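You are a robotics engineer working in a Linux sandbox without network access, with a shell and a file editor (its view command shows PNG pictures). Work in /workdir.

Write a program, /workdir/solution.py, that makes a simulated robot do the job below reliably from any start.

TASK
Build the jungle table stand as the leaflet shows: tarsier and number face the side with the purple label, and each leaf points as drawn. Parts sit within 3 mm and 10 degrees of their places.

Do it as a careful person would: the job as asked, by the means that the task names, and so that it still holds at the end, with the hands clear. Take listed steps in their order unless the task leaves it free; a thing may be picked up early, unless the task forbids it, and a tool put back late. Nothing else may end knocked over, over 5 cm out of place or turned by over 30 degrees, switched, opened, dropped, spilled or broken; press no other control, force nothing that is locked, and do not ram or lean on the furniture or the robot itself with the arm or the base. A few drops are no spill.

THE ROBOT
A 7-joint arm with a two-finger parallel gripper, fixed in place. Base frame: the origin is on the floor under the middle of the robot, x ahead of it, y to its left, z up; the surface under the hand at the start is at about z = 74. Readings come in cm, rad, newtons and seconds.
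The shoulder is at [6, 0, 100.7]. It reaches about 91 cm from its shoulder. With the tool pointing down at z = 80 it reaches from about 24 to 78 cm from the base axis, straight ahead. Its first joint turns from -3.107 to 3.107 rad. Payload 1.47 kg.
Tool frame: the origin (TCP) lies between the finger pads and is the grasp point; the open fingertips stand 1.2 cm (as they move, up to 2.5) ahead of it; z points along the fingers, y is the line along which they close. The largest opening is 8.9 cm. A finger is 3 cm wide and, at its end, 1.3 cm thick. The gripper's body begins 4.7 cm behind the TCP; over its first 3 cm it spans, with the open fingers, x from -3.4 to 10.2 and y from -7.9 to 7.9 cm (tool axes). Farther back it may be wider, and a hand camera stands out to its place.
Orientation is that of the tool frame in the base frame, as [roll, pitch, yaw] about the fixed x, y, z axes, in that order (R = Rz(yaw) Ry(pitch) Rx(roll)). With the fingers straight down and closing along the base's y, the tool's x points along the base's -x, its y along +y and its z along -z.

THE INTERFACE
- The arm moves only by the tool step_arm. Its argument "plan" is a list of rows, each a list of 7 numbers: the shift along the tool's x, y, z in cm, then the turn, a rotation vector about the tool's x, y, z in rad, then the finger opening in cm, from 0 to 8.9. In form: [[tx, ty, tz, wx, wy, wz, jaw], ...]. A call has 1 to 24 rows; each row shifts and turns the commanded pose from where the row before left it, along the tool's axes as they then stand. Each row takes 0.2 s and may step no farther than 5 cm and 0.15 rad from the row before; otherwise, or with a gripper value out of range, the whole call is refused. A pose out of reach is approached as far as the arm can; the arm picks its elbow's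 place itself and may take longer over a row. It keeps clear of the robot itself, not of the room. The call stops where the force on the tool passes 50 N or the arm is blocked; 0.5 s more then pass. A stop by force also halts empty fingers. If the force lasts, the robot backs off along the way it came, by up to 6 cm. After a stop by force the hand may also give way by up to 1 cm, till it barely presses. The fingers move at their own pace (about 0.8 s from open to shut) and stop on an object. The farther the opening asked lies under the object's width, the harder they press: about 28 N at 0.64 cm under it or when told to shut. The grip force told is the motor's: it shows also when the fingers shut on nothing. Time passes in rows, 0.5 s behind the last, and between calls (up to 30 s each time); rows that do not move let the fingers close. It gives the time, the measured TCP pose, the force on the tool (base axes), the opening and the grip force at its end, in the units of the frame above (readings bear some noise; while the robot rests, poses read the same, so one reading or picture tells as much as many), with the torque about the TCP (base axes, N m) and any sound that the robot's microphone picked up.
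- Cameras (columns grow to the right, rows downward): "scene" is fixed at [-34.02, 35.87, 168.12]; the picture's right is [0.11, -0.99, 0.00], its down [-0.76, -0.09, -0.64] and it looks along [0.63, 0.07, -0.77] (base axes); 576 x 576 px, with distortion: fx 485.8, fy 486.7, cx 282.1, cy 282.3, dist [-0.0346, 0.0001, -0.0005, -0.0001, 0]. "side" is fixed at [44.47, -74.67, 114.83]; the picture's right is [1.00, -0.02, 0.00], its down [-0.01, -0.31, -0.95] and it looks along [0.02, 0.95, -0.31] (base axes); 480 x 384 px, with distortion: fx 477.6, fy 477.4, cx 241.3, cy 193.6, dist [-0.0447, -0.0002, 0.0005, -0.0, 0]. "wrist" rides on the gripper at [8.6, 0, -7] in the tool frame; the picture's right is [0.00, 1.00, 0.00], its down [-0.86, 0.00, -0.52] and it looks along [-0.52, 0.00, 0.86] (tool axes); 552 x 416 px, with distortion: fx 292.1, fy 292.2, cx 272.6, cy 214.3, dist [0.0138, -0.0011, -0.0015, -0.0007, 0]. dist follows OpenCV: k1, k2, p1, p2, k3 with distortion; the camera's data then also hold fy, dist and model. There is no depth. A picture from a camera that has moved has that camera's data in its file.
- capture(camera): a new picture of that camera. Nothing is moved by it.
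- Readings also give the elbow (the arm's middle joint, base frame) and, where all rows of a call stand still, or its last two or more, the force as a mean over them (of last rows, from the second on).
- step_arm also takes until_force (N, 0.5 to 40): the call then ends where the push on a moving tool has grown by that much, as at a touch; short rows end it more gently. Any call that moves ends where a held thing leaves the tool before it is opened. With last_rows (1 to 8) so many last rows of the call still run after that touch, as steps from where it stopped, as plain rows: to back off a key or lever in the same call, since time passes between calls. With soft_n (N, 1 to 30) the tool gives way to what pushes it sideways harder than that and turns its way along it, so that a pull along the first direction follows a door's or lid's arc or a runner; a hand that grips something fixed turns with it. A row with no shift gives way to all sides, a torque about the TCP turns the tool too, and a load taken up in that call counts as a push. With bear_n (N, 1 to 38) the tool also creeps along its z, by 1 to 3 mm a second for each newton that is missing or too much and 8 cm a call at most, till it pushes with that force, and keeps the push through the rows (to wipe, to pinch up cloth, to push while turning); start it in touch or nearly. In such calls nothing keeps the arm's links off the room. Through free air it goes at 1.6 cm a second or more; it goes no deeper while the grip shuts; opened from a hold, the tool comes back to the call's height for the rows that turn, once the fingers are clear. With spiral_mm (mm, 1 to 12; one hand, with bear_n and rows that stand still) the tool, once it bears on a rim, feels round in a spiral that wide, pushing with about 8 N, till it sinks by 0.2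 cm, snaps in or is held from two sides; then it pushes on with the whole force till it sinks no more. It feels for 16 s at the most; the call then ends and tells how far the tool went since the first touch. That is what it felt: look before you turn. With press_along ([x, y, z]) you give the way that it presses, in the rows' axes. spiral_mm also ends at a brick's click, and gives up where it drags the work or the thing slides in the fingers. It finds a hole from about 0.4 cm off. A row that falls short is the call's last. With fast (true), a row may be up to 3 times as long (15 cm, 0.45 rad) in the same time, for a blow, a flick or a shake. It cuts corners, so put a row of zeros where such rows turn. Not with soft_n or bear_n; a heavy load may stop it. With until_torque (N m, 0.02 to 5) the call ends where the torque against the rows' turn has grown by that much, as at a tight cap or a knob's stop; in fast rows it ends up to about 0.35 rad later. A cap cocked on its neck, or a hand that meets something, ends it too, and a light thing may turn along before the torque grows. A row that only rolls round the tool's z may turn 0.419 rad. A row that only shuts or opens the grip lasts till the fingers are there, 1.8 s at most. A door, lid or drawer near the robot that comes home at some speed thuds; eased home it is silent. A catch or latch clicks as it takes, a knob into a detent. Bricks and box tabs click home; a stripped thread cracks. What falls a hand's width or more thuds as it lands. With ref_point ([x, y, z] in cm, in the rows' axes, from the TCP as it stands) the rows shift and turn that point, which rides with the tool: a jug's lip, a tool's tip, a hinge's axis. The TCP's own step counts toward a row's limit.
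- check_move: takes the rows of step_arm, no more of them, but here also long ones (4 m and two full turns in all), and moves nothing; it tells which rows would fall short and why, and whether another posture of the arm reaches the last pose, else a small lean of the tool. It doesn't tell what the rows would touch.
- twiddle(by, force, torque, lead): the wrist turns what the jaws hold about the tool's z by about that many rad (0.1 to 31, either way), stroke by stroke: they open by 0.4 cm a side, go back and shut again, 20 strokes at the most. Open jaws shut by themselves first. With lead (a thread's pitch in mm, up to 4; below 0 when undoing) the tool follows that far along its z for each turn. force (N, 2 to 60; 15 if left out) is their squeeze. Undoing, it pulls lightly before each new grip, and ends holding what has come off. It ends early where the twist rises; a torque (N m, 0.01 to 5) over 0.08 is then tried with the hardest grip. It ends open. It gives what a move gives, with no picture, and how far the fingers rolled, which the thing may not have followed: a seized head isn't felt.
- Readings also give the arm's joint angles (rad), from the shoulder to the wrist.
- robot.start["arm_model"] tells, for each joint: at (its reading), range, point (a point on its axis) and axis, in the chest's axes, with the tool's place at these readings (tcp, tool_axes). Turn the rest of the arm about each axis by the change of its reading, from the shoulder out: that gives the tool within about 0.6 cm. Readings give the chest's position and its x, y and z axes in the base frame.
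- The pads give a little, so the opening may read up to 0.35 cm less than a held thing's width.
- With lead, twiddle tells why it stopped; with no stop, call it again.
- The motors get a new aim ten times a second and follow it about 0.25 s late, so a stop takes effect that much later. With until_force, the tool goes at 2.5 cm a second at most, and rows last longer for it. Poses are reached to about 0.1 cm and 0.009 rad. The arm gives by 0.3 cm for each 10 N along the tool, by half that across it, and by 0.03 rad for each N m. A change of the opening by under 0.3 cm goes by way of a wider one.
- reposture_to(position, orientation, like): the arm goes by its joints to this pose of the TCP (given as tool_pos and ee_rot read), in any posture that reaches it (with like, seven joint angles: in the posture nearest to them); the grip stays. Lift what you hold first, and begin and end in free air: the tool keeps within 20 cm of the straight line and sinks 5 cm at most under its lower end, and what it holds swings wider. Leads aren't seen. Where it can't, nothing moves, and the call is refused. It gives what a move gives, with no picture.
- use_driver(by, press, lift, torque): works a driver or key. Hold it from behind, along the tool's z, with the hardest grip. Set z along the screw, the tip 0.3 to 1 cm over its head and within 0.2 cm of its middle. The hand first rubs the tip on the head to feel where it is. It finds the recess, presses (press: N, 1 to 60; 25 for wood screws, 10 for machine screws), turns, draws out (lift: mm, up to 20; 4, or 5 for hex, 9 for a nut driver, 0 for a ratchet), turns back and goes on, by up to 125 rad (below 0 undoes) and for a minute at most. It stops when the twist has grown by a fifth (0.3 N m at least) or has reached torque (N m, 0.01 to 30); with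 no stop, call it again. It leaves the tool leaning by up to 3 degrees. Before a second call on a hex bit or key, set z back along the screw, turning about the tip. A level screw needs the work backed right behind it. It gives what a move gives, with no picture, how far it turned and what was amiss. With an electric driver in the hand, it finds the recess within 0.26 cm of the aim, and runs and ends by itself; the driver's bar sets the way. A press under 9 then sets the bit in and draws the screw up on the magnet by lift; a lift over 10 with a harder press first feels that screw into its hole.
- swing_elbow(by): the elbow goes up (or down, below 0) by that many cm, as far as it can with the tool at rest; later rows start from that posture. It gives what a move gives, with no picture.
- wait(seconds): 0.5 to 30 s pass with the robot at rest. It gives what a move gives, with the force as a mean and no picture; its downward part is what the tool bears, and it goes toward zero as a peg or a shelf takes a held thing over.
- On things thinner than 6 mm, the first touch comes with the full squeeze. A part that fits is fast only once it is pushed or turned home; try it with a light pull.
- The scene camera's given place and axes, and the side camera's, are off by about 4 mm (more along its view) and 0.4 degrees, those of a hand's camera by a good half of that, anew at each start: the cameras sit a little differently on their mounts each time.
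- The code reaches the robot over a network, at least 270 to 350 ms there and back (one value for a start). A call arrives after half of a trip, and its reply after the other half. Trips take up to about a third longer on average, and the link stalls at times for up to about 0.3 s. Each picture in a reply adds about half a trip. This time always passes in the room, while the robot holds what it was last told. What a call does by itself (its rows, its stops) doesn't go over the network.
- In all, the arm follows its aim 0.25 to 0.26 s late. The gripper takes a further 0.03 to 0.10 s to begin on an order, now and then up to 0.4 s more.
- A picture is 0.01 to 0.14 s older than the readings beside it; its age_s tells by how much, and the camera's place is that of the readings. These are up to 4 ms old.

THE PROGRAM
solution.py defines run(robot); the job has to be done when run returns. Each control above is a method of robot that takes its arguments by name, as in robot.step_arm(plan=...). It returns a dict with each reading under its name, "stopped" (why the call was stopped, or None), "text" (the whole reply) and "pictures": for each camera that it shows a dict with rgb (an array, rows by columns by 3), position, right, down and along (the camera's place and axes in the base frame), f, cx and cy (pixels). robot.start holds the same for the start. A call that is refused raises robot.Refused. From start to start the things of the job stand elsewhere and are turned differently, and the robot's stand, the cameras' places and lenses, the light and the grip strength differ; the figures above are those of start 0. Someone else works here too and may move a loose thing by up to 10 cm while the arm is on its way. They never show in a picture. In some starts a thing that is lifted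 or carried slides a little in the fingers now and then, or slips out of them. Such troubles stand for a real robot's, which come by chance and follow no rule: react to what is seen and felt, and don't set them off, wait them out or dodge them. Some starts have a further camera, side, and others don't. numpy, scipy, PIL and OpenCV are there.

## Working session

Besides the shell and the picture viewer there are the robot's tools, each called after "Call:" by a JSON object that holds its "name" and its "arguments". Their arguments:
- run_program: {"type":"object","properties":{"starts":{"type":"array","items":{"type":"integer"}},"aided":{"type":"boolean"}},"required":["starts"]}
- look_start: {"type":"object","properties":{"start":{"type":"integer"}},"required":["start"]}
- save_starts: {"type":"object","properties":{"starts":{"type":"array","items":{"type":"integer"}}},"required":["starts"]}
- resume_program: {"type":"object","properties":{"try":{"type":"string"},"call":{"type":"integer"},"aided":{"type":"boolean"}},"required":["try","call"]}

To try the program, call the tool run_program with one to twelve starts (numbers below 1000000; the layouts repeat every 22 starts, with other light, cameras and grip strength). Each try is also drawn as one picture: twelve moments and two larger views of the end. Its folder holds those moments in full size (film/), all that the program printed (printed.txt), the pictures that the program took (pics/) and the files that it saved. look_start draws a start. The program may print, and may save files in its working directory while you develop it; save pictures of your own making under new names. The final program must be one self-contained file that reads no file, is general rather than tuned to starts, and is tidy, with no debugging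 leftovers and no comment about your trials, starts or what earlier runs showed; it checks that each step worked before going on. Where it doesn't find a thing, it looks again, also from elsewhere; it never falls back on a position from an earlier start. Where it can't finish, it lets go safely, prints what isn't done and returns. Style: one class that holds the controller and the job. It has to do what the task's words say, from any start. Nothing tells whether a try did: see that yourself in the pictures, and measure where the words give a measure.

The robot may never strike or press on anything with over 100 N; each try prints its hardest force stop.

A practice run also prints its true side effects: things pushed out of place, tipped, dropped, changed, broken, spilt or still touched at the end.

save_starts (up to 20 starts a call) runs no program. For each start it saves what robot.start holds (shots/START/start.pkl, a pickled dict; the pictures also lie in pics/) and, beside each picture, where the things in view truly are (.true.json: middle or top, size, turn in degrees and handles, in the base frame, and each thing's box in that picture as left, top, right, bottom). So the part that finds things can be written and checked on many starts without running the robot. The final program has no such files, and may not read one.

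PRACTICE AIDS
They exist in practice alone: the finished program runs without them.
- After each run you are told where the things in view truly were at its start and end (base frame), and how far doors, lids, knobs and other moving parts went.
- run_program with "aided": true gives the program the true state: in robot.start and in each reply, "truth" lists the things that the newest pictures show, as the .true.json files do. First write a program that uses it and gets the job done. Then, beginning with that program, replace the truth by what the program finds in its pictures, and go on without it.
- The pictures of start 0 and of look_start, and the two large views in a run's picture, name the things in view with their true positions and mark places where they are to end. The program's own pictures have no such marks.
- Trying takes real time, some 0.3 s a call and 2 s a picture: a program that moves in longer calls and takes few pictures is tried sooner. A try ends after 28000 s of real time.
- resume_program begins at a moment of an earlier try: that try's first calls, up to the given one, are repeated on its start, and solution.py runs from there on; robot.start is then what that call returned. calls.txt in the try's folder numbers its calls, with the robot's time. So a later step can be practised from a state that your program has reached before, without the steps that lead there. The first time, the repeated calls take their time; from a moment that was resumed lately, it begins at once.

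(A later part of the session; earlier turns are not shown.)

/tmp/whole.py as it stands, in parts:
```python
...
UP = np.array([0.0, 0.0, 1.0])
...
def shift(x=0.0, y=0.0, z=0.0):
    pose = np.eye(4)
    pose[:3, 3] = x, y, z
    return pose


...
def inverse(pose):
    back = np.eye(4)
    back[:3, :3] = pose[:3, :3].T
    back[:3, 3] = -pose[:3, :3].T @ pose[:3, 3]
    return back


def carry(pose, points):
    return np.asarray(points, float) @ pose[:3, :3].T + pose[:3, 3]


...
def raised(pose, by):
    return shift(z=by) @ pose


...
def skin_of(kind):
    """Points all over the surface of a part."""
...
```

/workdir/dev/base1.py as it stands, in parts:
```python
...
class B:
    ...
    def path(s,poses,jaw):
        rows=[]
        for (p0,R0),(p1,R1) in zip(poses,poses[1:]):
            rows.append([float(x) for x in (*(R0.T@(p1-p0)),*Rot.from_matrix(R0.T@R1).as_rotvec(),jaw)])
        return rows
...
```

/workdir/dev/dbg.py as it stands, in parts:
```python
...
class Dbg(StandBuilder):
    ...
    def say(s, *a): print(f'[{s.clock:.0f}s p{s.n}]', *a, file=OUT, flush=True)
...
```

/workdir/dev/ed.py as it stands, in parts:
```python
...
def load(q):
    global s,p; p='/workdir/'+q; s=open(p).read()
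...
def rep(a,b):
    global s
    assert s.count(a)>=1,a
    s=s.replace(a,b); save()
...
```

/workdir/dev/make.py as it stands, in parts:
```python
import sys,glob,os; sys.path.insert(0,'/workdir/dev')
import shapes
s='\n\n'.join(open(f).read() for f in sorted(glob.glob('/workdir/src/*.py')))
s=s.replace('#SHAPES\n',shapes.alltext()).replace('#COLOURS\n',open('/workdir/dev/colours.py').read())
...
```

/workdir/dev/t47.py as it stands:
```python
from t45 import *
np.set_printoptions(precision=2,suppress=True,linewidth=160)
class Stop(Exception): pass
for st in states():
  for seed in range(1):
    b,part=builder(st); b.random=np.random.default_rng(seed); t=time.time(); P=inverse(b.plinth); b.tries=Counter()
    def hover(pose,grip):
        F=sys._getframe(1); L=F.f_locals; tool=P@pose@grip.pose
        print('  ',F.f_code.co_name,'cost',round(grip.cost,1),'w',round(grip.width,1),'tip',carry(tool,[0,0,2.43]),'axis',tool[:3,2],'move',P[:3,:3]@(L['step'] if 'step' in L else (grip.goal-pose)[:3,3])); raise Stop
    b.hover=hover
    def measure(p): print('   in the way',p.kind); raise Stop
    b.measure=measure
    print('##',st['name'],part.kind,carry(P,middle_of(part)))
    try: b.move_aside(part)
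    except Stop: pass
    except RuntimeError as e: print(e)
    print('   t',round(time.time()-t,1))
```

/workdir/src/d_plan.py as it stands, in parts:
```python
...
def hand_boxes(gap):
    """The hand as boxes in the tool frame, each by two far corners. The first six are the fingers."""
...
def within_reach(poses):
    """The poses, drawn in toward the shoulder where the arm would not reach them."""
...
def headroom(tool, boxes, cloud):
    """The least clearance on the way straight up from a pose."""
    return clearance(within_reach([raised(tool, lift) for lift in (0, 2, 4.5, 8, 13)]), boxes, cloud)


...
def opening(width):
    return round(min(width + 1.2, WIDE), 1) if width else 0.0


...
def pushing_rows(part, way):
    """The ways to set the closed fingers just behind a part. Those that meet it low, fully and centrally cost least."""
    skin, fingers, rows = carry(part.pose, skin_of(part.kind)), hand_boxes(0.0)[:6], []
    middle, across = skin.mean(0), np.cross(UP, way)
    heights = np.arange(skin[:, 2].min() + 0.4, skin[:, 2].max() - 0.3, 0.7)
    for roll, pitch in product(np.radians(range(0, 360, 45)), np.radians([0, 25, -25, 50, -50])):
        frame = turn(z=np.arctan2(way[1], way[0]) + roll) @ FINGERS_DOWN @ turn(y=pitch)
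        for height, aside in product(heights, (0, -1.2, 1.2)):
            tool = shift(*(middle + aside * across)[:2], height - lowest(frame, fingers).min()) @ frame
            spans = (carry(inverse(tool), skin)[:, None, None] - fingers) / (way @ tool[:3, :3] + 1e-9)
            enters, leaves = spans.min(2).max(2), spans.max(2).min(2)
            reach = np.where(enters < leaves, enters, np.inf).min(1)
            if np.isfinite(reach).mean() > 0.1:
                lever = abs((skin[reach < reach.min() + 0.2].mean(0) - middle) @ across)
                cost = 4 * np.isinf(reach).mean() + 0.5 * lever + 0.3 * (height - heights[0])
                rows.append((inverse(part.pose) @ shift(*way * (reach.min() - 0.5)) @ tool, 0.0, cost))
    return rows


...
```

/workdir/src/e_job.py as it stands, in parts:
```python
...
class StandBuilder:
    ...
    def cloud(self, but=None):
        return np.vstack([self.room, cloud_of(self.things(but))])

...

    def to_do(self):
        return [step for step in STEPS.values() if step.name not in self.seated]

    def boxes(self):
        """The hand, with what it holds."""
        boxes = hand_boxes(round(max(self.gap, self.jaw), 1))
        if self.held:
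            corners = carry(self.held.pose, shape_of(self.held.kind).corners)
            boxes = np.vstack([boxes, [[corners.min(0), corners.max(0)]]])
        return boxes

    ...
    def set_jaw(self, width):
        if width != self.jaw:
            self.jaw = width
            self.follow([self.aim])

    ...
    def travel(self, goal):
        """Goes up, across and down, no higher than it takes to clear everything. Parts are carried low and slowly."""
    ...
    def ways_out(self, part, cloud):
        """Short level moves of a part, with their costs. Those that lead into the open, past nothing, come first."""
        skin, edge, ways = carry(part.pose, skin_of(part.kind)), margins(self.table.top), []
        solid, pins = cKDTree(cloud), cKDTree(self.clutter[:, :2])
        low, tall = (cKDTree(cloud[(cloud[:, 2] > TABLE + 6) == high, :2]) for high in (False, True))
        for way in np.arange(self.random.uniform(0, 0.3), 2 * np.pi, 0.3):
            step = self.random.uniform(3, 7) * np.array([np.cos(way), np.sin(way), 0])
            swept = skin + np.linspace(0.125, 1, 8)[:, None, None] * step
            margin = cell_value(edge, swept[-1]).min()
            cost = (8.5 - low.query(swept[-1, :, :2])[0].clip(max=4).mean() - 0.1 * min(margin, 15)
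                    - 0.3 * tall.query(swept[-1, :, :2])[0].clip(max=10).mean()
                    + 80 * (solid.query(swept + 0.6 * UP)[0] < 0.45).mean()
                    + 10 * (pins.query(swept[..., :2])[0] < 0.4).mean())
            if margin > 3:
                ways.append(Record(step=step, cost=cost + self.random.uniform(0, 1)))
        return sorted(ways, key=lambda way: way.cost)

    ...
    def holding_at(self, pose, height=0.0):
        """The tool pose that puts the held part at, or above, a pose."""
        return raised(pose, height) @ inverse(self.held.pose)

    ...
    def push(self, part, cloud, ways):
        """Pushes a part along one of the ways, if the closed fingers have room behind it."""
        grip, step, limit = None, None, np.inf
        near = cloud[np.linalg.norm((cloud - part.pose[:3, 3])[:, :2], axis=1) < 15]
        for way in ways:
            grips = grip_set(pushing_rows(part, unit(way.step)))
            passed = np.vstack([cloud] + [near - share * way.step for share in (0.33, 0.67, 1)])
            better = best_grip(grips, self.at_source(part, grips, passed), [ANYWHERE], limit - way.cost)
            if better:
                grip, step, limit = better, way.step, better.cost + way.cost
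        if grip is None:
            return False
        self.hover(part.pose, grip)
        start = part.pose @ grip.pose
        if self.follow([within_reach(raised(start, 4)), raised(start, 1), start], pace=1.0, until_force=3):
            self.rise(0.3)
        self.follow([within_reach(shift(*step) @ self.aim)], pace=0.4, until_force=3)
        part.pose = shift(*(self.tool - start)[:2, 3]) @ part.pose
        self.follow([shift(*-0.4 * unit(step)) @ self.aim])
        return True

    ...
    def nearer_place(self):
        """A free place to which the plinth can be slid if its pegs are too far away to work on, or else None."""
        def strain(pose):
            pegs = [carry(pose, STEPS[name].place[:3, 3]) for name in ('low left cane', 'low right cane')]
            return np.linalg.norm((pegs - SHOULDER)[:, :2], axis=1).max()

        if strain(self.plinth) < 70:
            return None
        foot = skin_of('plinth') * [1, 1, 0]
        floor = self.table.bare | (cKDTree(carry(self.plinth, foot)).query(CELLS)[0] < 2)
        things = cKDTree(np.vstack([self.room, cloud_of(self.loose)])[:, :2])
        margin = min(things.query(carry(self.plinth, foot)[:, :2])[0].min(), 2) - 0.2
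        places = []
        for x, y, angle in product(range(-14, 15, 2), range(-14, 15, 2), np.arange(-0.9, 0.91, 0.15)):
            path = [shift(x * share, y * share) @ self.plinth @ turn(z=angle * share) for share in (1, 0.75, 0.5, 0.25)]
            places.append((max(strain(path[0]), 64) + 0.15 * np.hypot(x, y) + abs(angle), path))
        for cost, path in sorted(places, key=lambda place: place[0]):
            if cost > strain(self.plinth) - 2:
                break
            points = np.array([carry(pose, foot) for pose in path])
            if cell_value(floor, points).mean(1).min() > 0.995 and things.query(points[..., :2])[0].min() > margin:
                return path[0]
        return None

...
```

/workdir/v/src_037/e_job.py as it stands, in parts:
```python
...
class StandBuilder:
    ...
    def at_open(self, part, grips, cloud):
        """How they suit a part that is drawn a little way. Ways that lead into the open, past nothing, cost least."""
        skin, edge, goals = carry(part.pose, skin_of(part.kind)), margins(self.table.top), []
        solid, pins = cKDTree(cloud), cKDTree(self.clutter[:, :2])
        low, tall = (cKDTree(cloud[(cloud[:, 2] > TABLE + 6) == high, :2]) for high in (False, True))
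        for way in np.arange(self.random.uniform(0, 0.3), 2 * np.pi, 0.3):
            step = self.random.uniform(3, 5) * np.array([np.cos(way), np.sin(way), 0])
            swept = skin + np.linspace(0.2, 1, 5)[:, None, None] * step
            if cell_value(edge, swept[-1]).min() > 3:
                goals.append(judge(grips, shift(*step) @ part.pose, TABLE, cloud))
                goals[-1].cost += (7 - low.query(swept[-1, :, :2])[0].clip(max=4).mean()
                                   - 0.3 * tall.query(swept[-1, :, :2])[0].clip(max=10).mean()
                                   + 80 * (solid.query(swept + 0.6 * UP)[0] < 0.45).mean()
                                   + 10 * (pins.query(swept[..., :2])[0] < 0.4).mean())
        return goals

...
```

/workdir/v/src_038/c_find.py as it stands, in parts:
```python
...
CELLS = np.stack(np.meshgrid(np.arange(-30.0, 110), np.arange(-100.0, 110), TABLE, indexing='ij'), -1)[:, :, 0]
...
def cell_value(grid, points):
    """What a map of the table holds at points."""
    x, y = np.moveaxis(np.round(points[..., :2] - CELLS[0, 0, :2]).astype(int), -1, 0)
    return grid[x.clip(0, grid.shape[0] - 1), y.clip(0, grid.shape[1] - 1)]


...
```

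```bash
cd /workdir; for s in 2 5 10; do echo "## $s"; grep -E "RESULT|pushed|dragged|STOP|!!|measured" runs/038_start$s/trace.txt | sed 's/the force on the tool changed by as much as was ask//' | cut -c1-150; done
```

```text
## 2
[156s p26] measured leaf 0.88 [64.32 52.45 74.48] yaw -77 tilt 21 loose 16 clutter 198
[175s p26] STOP stopped in row 7: e [ 0.  -0.7  0.3] [63.7, 49.58, 77.2]
[176s p26] pushed leaf True [1.24 1.53 0.  ] [63.4  49.31 77.18] lean 25
[186s p28] measured leaf 0.93 [64.94 52.81 74.43] yaw -77 tilt 22 loose 16 clutter 243
[186s p28] RESULT leaf [1.24 1.53 0.  ] [ 0.57  0.35 -0.04] tilt 22
[197s p30] measured leaf 0.93 [64.92 52.82 74.46] yaw -77 tilt 22 loose 16 clutter 262
[213s p30] STOP stopped in row 12:  [0.2 0.4 0.4] [63.92, 48.51, 77.18]
[217s p30] STOP stopped in row 7: e [-0.1 -0.5  0. ] [64.45, 50.51, 77.51]
[218s p30] pushed leaf True [0.61 2.02 0.  ] [64.51 50.16 77.57] lean 25
[229s p32] measured leaf 0.92 [65.1  52.94 74.43] yaw -79 tilt 22 loose 16 clutter 251
[229s p32] RESULT leaf [0.61 2.02 0.  ] [ 0.06  0.09 -0.03] tilt 22
[242s p34] measured leaf 0.75 [65.12 52.95 74.56] yaw -80 tilt 22 loose 16 clutter 126
[254s p34] STOP stopped in row 19:  [-0.1  0.6  0.7] [66.09, 50.16, 77.4]
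[258s p34] dragged leaf True [-3.72 -0.64  0.  ] [62.31 49.23 76.78] lean 20
[284s p38] measured leaf 0.71 [65.09 52.94 74.5 ] yaw -80 tilt 21 loose 17 clutter 99
[284s p38] measured leaf 0.71 [65.09 52.94 74.5 ] yaw -80 tilt 21 loose 17 clutter 99
[284s p38] RESULT leaf [-3.72 -0.64  0.  ] [-0.03 -0.   -0.  ] tilt 21
[293s p40] measured leaf 0.92 [50.37 38.52 75.24] yaw -180 tilt 31 loose 17 clutter 1028
[293s p40] pushed leaf False [0. 0. 0.] [45.88 39.77 85.04] lean 0
[327s p40] STOP stopped in row 18:  [-1.4 -0.1  0.6] [46.91, 37.38, 78.66]
[334s p40] dragged leaf True [0.75 5.82 0.  ] [47.74 43.23 77.75] lean 20
[345s p42] !! drag the leaf is not where it was
[358s p44] !! drag the leaf is not where it was
[370s p46] !! drag the leaf is not where it was
[389s p48] measured ear 0.46 [ 65.85 -49.23  74.02] yaw -83 tilt 1 loose 17 clutter 2
[408s p48] pushed ear True [ 4.45 -0.05  0.  ] [ 66.34 -49.24  77.07] lean 25
[422s p50] measured ear 0.56 [ 69.72 -49.34  73.96] yaw -91 tilt 1 loose 17 clutter 4
[422s p50] RESULT ear [ 4.45 -0.05  0.  ] [ 3.88 -0.1  -0.06] tilt 1
[433s p52] measured ear 0.58 [ 69.73 -49.33  73.99] yaw -93 tilt 1 loose 17 clutter 5
[446s p52] STOP stopped in row 17:  [0.9 0.  1. ] [69.15, -48.89, 79.82]
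[453s p52] dragged ear True [-1.04  6.03  0.  ] [ 68.15 -42.9   76.81] lean 40
[492s p58] measured ear 0.72 [ 69.67 -48.54  75.19] yaw -84 tilt 99 loose 17 clutter 3
[492s p58] measured ear 0.72 [ 69.67 -48.54  75.19] yaw -84 tilt 99 loose 17 clutter 3
[492s p58] RESULT ear [-1.04  6.03  0.  ] [-0.17  2.22 -0.5 ] tilt 99
[501s p60] measured ear 0.70 [ 69.61 -48.53  75.22] yaw -87 tilt 101 loose 17 clutter 0
[515s p60] STOP stopped in row 6: e [-0.3  0.1 -0.4] [67.79, -46.36, 77.3]
[516s p60] pushed ear True [ 1.64 -0.94  0.  ] [ 67.5  -46.16  77.49] lean 25
[543s p64] measured ear 0.78 [ 71.21 -48.95  75.08] yaw -82 tilt 100 loose 17 clutter 11
[543s p64] RESULT ear [ 1.64 -0.94  0.  ] [ 1.48 -0.43 -0.12] tilt 100
## 5
[157s p26] measured leaf 0.74 [11.5  71.11 74.5 ] yaw 56 tilt 21 loose 17 clutter 246
[175s p26] STOP stopped in row 14:  [-0.2 -0.6  2. ] [13.51, 74.01, 77.39]
[176s p26] pushed leaf True [-2.63 -4.05  0.  ] [13.78 74.43 77.39] lean 25
[208s p30] measured leaf 0.93 [11.13 70.47 74.52] yaw 55 tilt 22 loose 17 clutter 429
[208s p30] measured leaf 0.93 [11.13 70.47 74.52] yaw 55 tilt 22 loose 17 clutter 429
[208s p30] RESULT leaf [-2.63 -4.05  0.  ] [-0.4  -0.62  0.03] tilt 22
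[224s p32] measured leaf 0.92 [11.14 70.5  74.55] yaw 55 tilt 22 loose 17 clutter 387
[244s p32] pushed leaf True [0.88 4.03 0.  ] [12.14 70.55 76.84] lean 0
[258s p34] measured leaf 0.73 [10.26 73.1  74.53] yaw 35 tilt 21 loose 17 clutter 261
[258s p34] RESULT leaf [0.88 4.03 0.  ] [0.01 1.74 0.01] tilt 21
[272s p36] measured leaf 0.94 [10.29 73.12 74.53] yaw 35 tilt 22 loose 17 clutter 205
[284s p36] STOP stopped in row 19:  [-0.2  0.   0.4] [11.79, 74.45, 78.04]
[292s p36] dragged leaf True [-1.49 -6.49  0.  ] [10.24 67.83 78.  ] lean 20
[308s p38] measured leaf 0.70 [ 9.12 67.03 74.5 ] yaw 35 tilt 21 loose 17 clutter 563
[308s p38] RESULT leaf [-1.49 -6.49  0.  ] [-1.11 -6.18 -0.01] tilt 21
[323s p40] measured leaf 0.71 [27.96 57.92 75.03] yaw -57 tilt 22 loose 17 clutter 801
[340s p40] STOP stopped in row 6: e [-0.4  0.6  0. ] [27.98, 60.24, 77.42]
[342s p40] pushed leaf True [ 0.45 -1.35  0.  ] [27.82 60.59 77.28] lean 0
[354s p42] measured leaf 0.69 [28.21 56.83 75.04] yaw -52 tilt 22 loose 17 clutter 904
[354s p42] RESULT leaf [ 0.45 -1.35  0.  ] [ 0.41 -0.98  0.02] tilt 22
[364s p44] measured leaf 0.69 [28.21 56.85 75.04] yaw -52 tilt 22 loose 17 clutter 913
[383s p44] pushed leaf True [ 2.45 -2.99  0.  ] [28.06 57.04 77.32] lean 0
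[393s p46] measured leaf 0.92 [30.19 54.3  75.03] yaw -58 tilt 22 loose 17 clutter 996
[393s p46] RESULT leaf [ 2.45 -2.99  0.  ] [ 1.66 -2.76  0.01] tilt 22
[404s p48] measured leaf 0.92 [30.19 54.3  75.03] yaw -58 tilt 22 loose 17 clutter 949
[421s p48] STOP stopped in row 19:  [-0.8  0.4  1.3] [32.07, 51.21, 77.55]
[426s p48] dragged leaf True [-2.69 -1.83  0.  ] [29.39 49.33 77.18] lean 0
[454s p52] measured leaf 0.85 [30.29 54.44 75.05] yaw -60 tilt 22 loose 17 clutter 1122
[454s p52] measured leaf 0.85 [30.29 54.44 75.05] yaw -60 tilt 22 loose 17 clutter 1122
[454s p52] RESULT leaf [-2.69 -1.83  0.  ] [0.1  0.15 0.01] tilt 22
[466s p54] measured ear 0.87 [42.31 42.37 73.98] yaw 169 tilt 0 loose 17 clutter 140
[486s p54] pushed ear True [-3.2   4.67  0.  ] [40.82 44.52 77.16] lean 25
[499s p56] measured ear 0.87 [39.51 46.63 74.01] yaw 178 tilt 0 loose 16 clutter 474
[499s p56] RESULT ear [-3.2   4.67  0.  ] [-2.79  4.26  0.03] tilt 0
[509s p58] measured ear 0.85 [39.5  46.64 74.03] yaw 178 tilt 0 loose 16 clutter 496
[533s p58] pushed ear True [ 2.42 -2.93  0.  ] [40.44 45.56 78.72] lean 25
[564s p62] measured ear 0.90 [41.61 44.11 73.96] yaw -175 tilt 1 loose 17 clutter 104
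[564s p62] RESULT ear [ 2.42 -2.93  0.  ] [ 2.08 -2.53 -0.07] tilt 1
[577s p64] measured ear 0.90 [41.6  44.11 73.97] yaw -175 tilt 1 loose 17 clutter 335
[587s p64] STOP stopped in row 16:  [0.4 0.3 1.2] [41.61, 43.46, 79.42]
[592s p64] dragged ear True [ 4.06 -3.09  0.  ] [45.67 40.38 77.73] lean 0
[605s p66] measured ear 0.87 [41.82 42.3  74.62] yaw -116 tilt 89 loose 17 clutter 17
[605s p66] RESULT ear [ 4.06 -3.09  0.  ] [ 1.57 -2.46 -0.78] tilt 89
## 10
[162s p26] measured leaf 0.79 [50.95 47.8  74.5 ] yaw 26 tilt 21 loose 17 clutter 366
[180s p26] STOP stopped in row 12:  [0.2 0.8 1.4] [52.48, 49.59, 77.35]
[182s p26] pushed leaf True [-2.47 -3.23  0.  ] [52.72 49.92 77.31] lean 25
[206s p30] measured leaf 0.88 [50.69 46.84 74.51] yaw 27 tilt 22 loose 17 clutter 707
[206s p30] measured leaf 0.88 [50.69 46.84 74.51] yaw 27 tilt 22 loose 17 clutter 707
[206s p30] RESULT leaf [-2.47 -3.23  0.  ] [-0.31 -0.87  0.01] tilt 22
[217s p32] measured leaf 0.88 [50.69 46.84 74.49] yaw 27 tilt 22 loose 17 clutter 712
[238s p32] STOP stopped in row 12:  [-1.2 -0.1  2.2] [54.56, 48.83, 77.35]
[239s p32] pushed leaf True [-3.7  -1.48  0.  ] [54.97 49.01 77.34] lean 25
[263s p36] measured leaf 0.88 [50.36 46.69 74.51] yaw 27 tilt 22 loose 17 clutter 708
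[263s p36] measured leaf 0.88 [50.36 46.69 74.51] yaw 27 tilt 22 loose 17 clutter 708
[263s p36] RESULT leaf [-3.7  -1.48  0.  ] [-0.33 -0.14  0.02] tilt 22
[274s p38] measured leaf 0.87 [50.38 46.69 74.52] yaw 27 tilt 22 loose 17 clutter 694
[288s p38] STOP stopped in row 20:  [ 0.7  0.2 -0.4] [51.98, 47.82, 78.06]
[292s p38] dragged leaf True [-3.4  -1.53  0.  ] [48.5  46.22 77.99] lean 20
[304s p40] measured leaf 0.86 [47.53 45.26 74.5 ] yaw 31 tilt 22 loose 17 clutter 1131
[304s p40] RESULT leaf [-3.4  -1.53  0.  ] [-2.9  -1.35 -0.03] tilt 22
[314s p42] measured leaf 0.91 [45.13 35.33 75.01] yaw 179 tilt 21 loose 17 clutter 778
[334s p42] STOP stopped in row 11:  [ 0.6 -0.1 -0.3] [43.38, 34.24, 77.4]
[335s p42] pushed leaf True [-2.47  2.14  0.  ] [43.69 34.01 77.31] lean 0
[348s p44] measured leaf 0.75 [43.94 37.46 75.  ] yaw -160 tilt 22 loose 17 clutter 954
[348s p44] RESULT leaf [-2.47  2.14  0.  ] [-0.96  0.89 -0.01] tilt 22
[360s p46] measured leaf 0.77 [43.91 37.45 75.01] yaw -160 tilt 22 loose 17 clutter 961
[377s p46] pushed leaf True [2.92 0.92 0.  ] [37.24 36.4  77.38] lean 0
[402s p50] measured leaf 0.81 [43.94 37.52 75.  ] yaw -159 tilt 21 loose 17 clutter 935
[402s p50] measured leaf 0.81 [43.94 37.52 75.  ] yaw -159 tilt 21 loose 17 clutter 935
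[402s p50] RESULT leaf [2.92 0.92 0.  ] [ 0.03  0.07 -0.  ] tilt 21
[410s p52] measured leaf 0.91 [43.93 37.5  74.99] yaw -160 tilt 21 loose 17 clutter 1171
[424s p52] STOP stopped in row 19:  [-1.  -0.4  1.2] [40.6, 36.26, 77.56]
[428s p52] dragged leaf True [1.87 2.77 0.  ] [42.36 39.   77.5 ] lean 0
[440s p54] measured leaf 0.90 [45.81 39.85 75.  ] yaw -161 tilt 22 loose 17 clutter 886
[440s p54] RESULT leaf [1.87 2.77 0.  ] [ 1.84  2.46 -0.02] tilt 22
[454s p56] measured ear 0.95 [65.72 -5.41 74.03] yaw -50 tilt 2 loose 17 clutter 1
[475s p56] pushed ear True [4.37 4.21 0.  ] [67.55 -3.69 76.82] lean 0
[487s p58] measured ear 0.95 [69.21 -2.24 74.04] yaw -46 tilt 2 loose 17 clutter 0
[487s p58] RESULT ear [4.37 4.21 0.  ] [3.42 3.22 0.01] tilt 2
[497s p60] measured ear 0.94 [69.16 -2.2  74.01] yaw -45 tilt 0 loose 17 clutter 6
[514s p60] pushed ear True [-2.05 -2.78  0.  ] [69.44 -1.89 76.89] lean 0
[524s p62] measured ear 0.96 [67.98 -4.24 74.  ] yaw -12 tilt 1 loose 17 clutter 6
[524s p62] RESULT ear [-2.05 -2.78  0.  ] [-1.16 -2.04 -0.  ] tilt 1
[538s p64] measured ear 0.91 [67.97 -4.23 74.01] yaw -13 tilt 0 loose 17 clutter 2
[548s p64] STOP stopped in row 16:  [0.  0.  0.6] [67.95, -4.1, 79.41]
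[553s p64] dragged ear True [-3.7  -2.61  0.  ] [64.3  -6.74 78.03] lean 0
[564s p66] measured ear 0.93 [67.44 -6.06 74.55] yaw -75 tilt 88 loose 17 clutter 27
[564s p66] RESULT ear [-3.7  -2.61  0.  ] [-1.94 -2.24 -0.91] tilt 88
```

View /workdir/runs/038_start5/film.png

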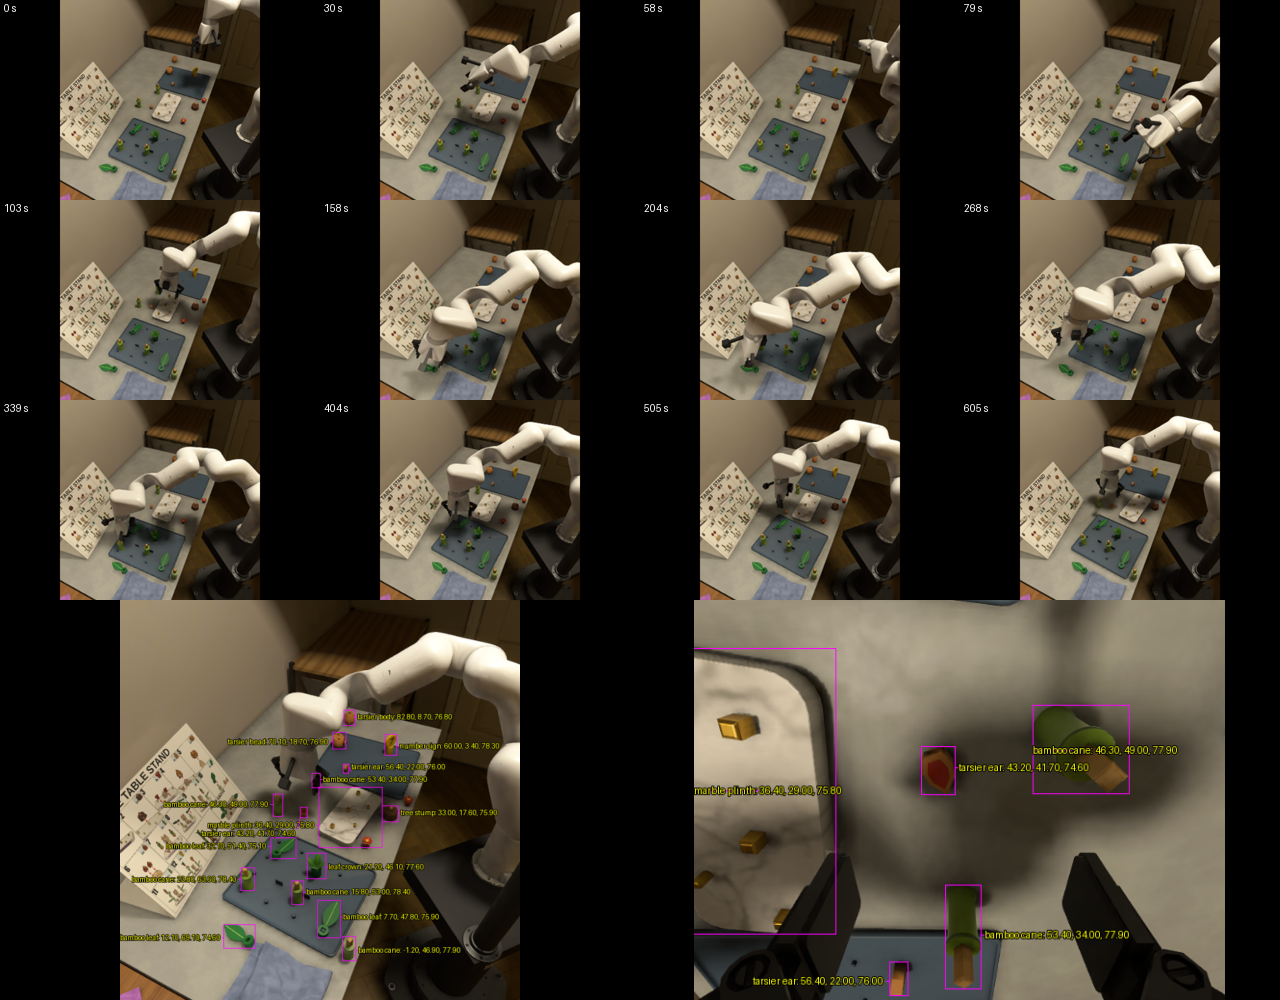

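```bash
cd /workdir; python3 - <<'E'
import sys; sys.path.insert(0,'/workdir/dev')
from ed import *
load('src/d_plan.py')
rep("heights = np.arange(skin[:, 2].min() + 0.4, skin[:, 2].max() - 0.3, 0.7)","heights = np.arange(skin[:, 2].min() + 0.75, skin[:, 2].max(), 0.7)")
rep("rows.append((inverse(part.pose) @ shift(*way * (reach.min() - 0.5)) @ tool, 0.0, cost))","rows.append((inverse(part.pose) @ shift(*way * (reach.min() - 0.5) - 0.35 * UP) @ tool, 0.0, cost))")
rep("if np.isfinite(reach).mean() > 0.1:","if np.isfinite(reach).mean() > 0.05:")
load('src/e_job.py')
rep("step = self.random.uniform(3, 7) *","step = self.random.uniform(3, 4.5) *")
rep("swept = skin + np.linspace(0.125, 1, 8)[:, None, None] * step","swept = skin + np.linspace(0.2, 1, 5)[:, None, None] * step")
rep("for share in (0.33, 0.67, 1)])","for share in (0.5, 1)])")
rep("""                    + 10 * (pins.query(swept[..., :2])[0] < 0.4).mean())
            if margin""","""                    + 10 * (pins.query(swept[..., :2])[0] < 0.4).mean()
                    + 3 * (cell_value(floor, swept[-1]) != cell_value(floor, skin)).mean())
            if margin""")
rep("        solid, pins = cKDTree(cloud), cKDTree(self.clutter[:, :2])\n","        solid, pins, floor = cKDTree(cloud), cKDTree(self.clutter[:, :2]), self.open_floor()\n")
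rep("""        floor = self.table.bare | (cKDTree(carry(self.plinth, foot)).query(CELLS)[0] < 2)
""","")
rep("        foot = skin_of('plinth') * [1, 1, 0]\n","        foot, floor = skin_of('plinth') * [1, 1, 0], self.open_floor()\n")
rep("    def to_do(self):",'''    def open_floor(self):
        """Where the table has no tray or cloth on it."""
        return self.table.bare | (cKDTree(carry(self.plinth, skin_of('plinth') * [1, 1, 0])).query(CELLS)[0] < 2)

    def to_do(self):''')
E
grep -n "def cell_value" -A8 src/*.py; grep -n "def map_table" -A34 src/c_find.py
cat > dev/near_tail.py <<'E'

_ins = Dbg.insert
Dbg.dropped = set()
RNG = np.random.default_rng(int(time.time() * 1000) % 100000)
def insert(s, step, seat):
    doom = step.name not in s.dropped and len(s.seated) > 2 and RNG.random() < {'leaf': 0.4, 'cane': 0.25}.get(step.kind, 0.25)
    s.dropped.add(step.name)
    if not doom: return _ins(s, step, seat)
    way = RNG.uniform(0, 6.3); off = RNG.uniform(1.5, 6) * np.array([np.cos(way), np.sin(way), 0])
    goal = within_reach(shift(*off) @ s.holding_at(seat, step.peg + 4))
    while headroom(goal, hand_boxes(opening(s.held.width)), s.cloud()) < 0.6 or headroom(goal, s.boxes(), s.cloud()) < 0.6: goal = within_reach(raised(goal, 1))
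    s.travel(goal)
    kind, width = s.held.kind, s.held.width
    s.say('DROP', kind, 0, carry(inverse(s.plinth), (s.tool @ s.held.pose)[:3, 3]))
    s.held, s.lost_at = None, s.tool[:3, 3]
    s.set_jaw(opening(width))
    raise RuntimeError(f'the {kind} was dropped for practice')
Dbg.insert = insert
E
cat dev/dbg.py dev/near_tail.py > dev/dbgn.py; python3 dev/make.py dbgn; cd dev;  OMP_NUM_THREADS=1 timeout 500 python3 -u t47.py
```

```text
src/c_find.py:66:def cell_value(grid, points):
src/c_find.py-67-    """What a map of the table holds at points."""
src/c_find.py-68-    x, y = np.moveaxis(np.round(points[..., :2] - CELLS[0, 0, :2]).astype(int), -1, 0)
src/c_find.py-69-    return grid[x.clip(0, grid.shape[0] - 1), y.clip(0, grid.shape[1] - 1)]
src/c_find.py-70-
src/c_find.py-71-
src/c_find.py-72-def margins(area):
src/c_find.py-73-    """A map of how far each cell lies within an area."""
src/c_find.py-74-    return cv2.distanceTransform(np.uint8(area), cv2.DIST_L2, 3)
77:def map_table(views):
78-    """Maps of where the table top is and where it is bare, and points on the wall and the shelf beside it."""
79-    seen, grey, blue = np.zeros((3, *CELLS.shape[:2]))
80-    for view in views:
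81-        pixels, depth = project(view, CELLS)
82-        eye = view.pose[:3, 3]
83-        free = first_hits(eye, unit(CELLS - eye).reshape(-1, 3), view.hand).thing.reshape(seen.shape) < 0
84-        shown = free & in_frame(view, pixels, 2) & (depth > 5)
85-        rgb = pick_pixels(cv2.GaussianBlur(view.rgb, (0, 0), 1.5), pixels)
86-        tints, lit = tint(rgb), rgb.mean(2) > 35
87-        seen += shown
88-        grey += shown * np.where(lit, np.linalg.norm(tints - [0.005, 0.015], axis=2) < 0.045, 0.3)
89-        blue += shown & lit & (tints[..., 1] < -0.04) & (np.abs(tints[..., 0] + 0.04) < 0.05)
90-    flat = cv2.morphologyEx(np.uint8(grey + blue > 0.55 * seen), cv2.MORPH_OPEN, np.ones((5, 5), np.uint8))
91-    _, labels, boxes, _ = cv2.connectedComponentsWithStats(flat)
92-    flat = labels == 1 + boxes[1:, 4].argmax()
93-    hull = cv2.convexHull(cv2.findNonZero(np.uint8(flat)))
94-    corners = cv2.approxPolyDP(hull, 2, True)[:, 0, ::-1] + CELLS[0, 0, :2]
95-    a, _ = front = max(zip(corners, np.roll(corners, 1, 0)),
96-                       key=lambda side: np.linalg.norm(side[1] - side[0]) - np.linalg.norm(side[0] + side[1]))
97-    along = unit(np.subtract(*front))
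98-    foot = a - along * (along @ a)
99-    edge = shift(*foot, TABLE) @ turn(z=np.arctan2(foot[1], foot[0]))
100-    back, left, _ = np.moveaxis(carry(inverse(edge), CELLS), -1, 0)
101-    end = left[flat & (back < SHELF.back - 4)].min() - 0.5
102-    top = (cv2.fillConvexPoly(np.zeros(flat.shape, np.uint8), hull, 1) > 0) & (back < TABLE_DEPTH) & (left > end)
103-    wall = product([TABLE_DEPTH], range(-75, 76, 3), range(1, 60, 3))
104-    block = product(range(SHELF.back, 70, 2), range(0, 24, 2), range(0, SHELF.height + 1, 2))
105-    shelf = [(x, end - SHELF.gap - y, z) for x, y, z in block if y == 0 or z == SHELF.height]
106-    return Record(top=top, bare=top & (grey > 0.55 * seen) & (blue < 0.3 * seen), room=carry(edge, [*wall, *shelf]))
107-
108-
109-FAMILIES = {('leaf', 'cane', 'sprout'): ('cane', 'leaf', 'crown'), ('red',): ('flower',), ('gold',): ('sign',),
110-            ('fur', 'bark'): ('stump', 'body', 'head', 'ear')}
111-BRIGHT = [NAMES.index(name) for family in FAMILIES for name in family]
2222 lines
## 036_start245:191 leaf [-7.05  5.74  2.03]
   pick cost 37.2 w 4.0 tip [-7.52  6.76  1.16] axis [ 0.03 -0.34 -0.94] move [44.94 -6.71 -0.29]
   t 37.3
## 036_start246:112 ear [4.24 1.06 3.66]
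   pick cost 10.4 w 1.6 tip [3.96 1.03 4.09] axis [-0.76  0.09 -0.64] move [ 42.32 -15.8   -2.19]
   t 57.2
## 036_start246:349 leaf [0.66 7.5  0.54]
   push cost 7.2 w 0.0 tip [0.81 7.59 0.97] axis [-0.42 -0.05 -0.91] move [-3.2   2.53  0.  ]
   t 16.1
## 036_start248:271 cane [-8.72 -0.6   3.51]
   drag cost 19.8 w 0.0 tip [-10.48  -0.8    5.85] axis [-0.71  0.49 -0.5 ] move [-2.34 -1.98  0.  ]
   t 69.3
## 036_start243:163 leaf [-8.66  8.44  0.6 ]
   push cost 4.2 w 0.0 tip [-8.14  9.66  0.43] axis [ 0. -0. -1.] move [3.08 0.84 0.  ]
   t 20.7
## 036_start243:179 leaf [-2.61  9.91  0.61]
   pick cost 8.9 w 2.7 tip [1.78 9.96 0.67] axis [ 0.04 -0.04 -1.  ] move [19.27 -5.13  0.  ]
   t 13.8
```

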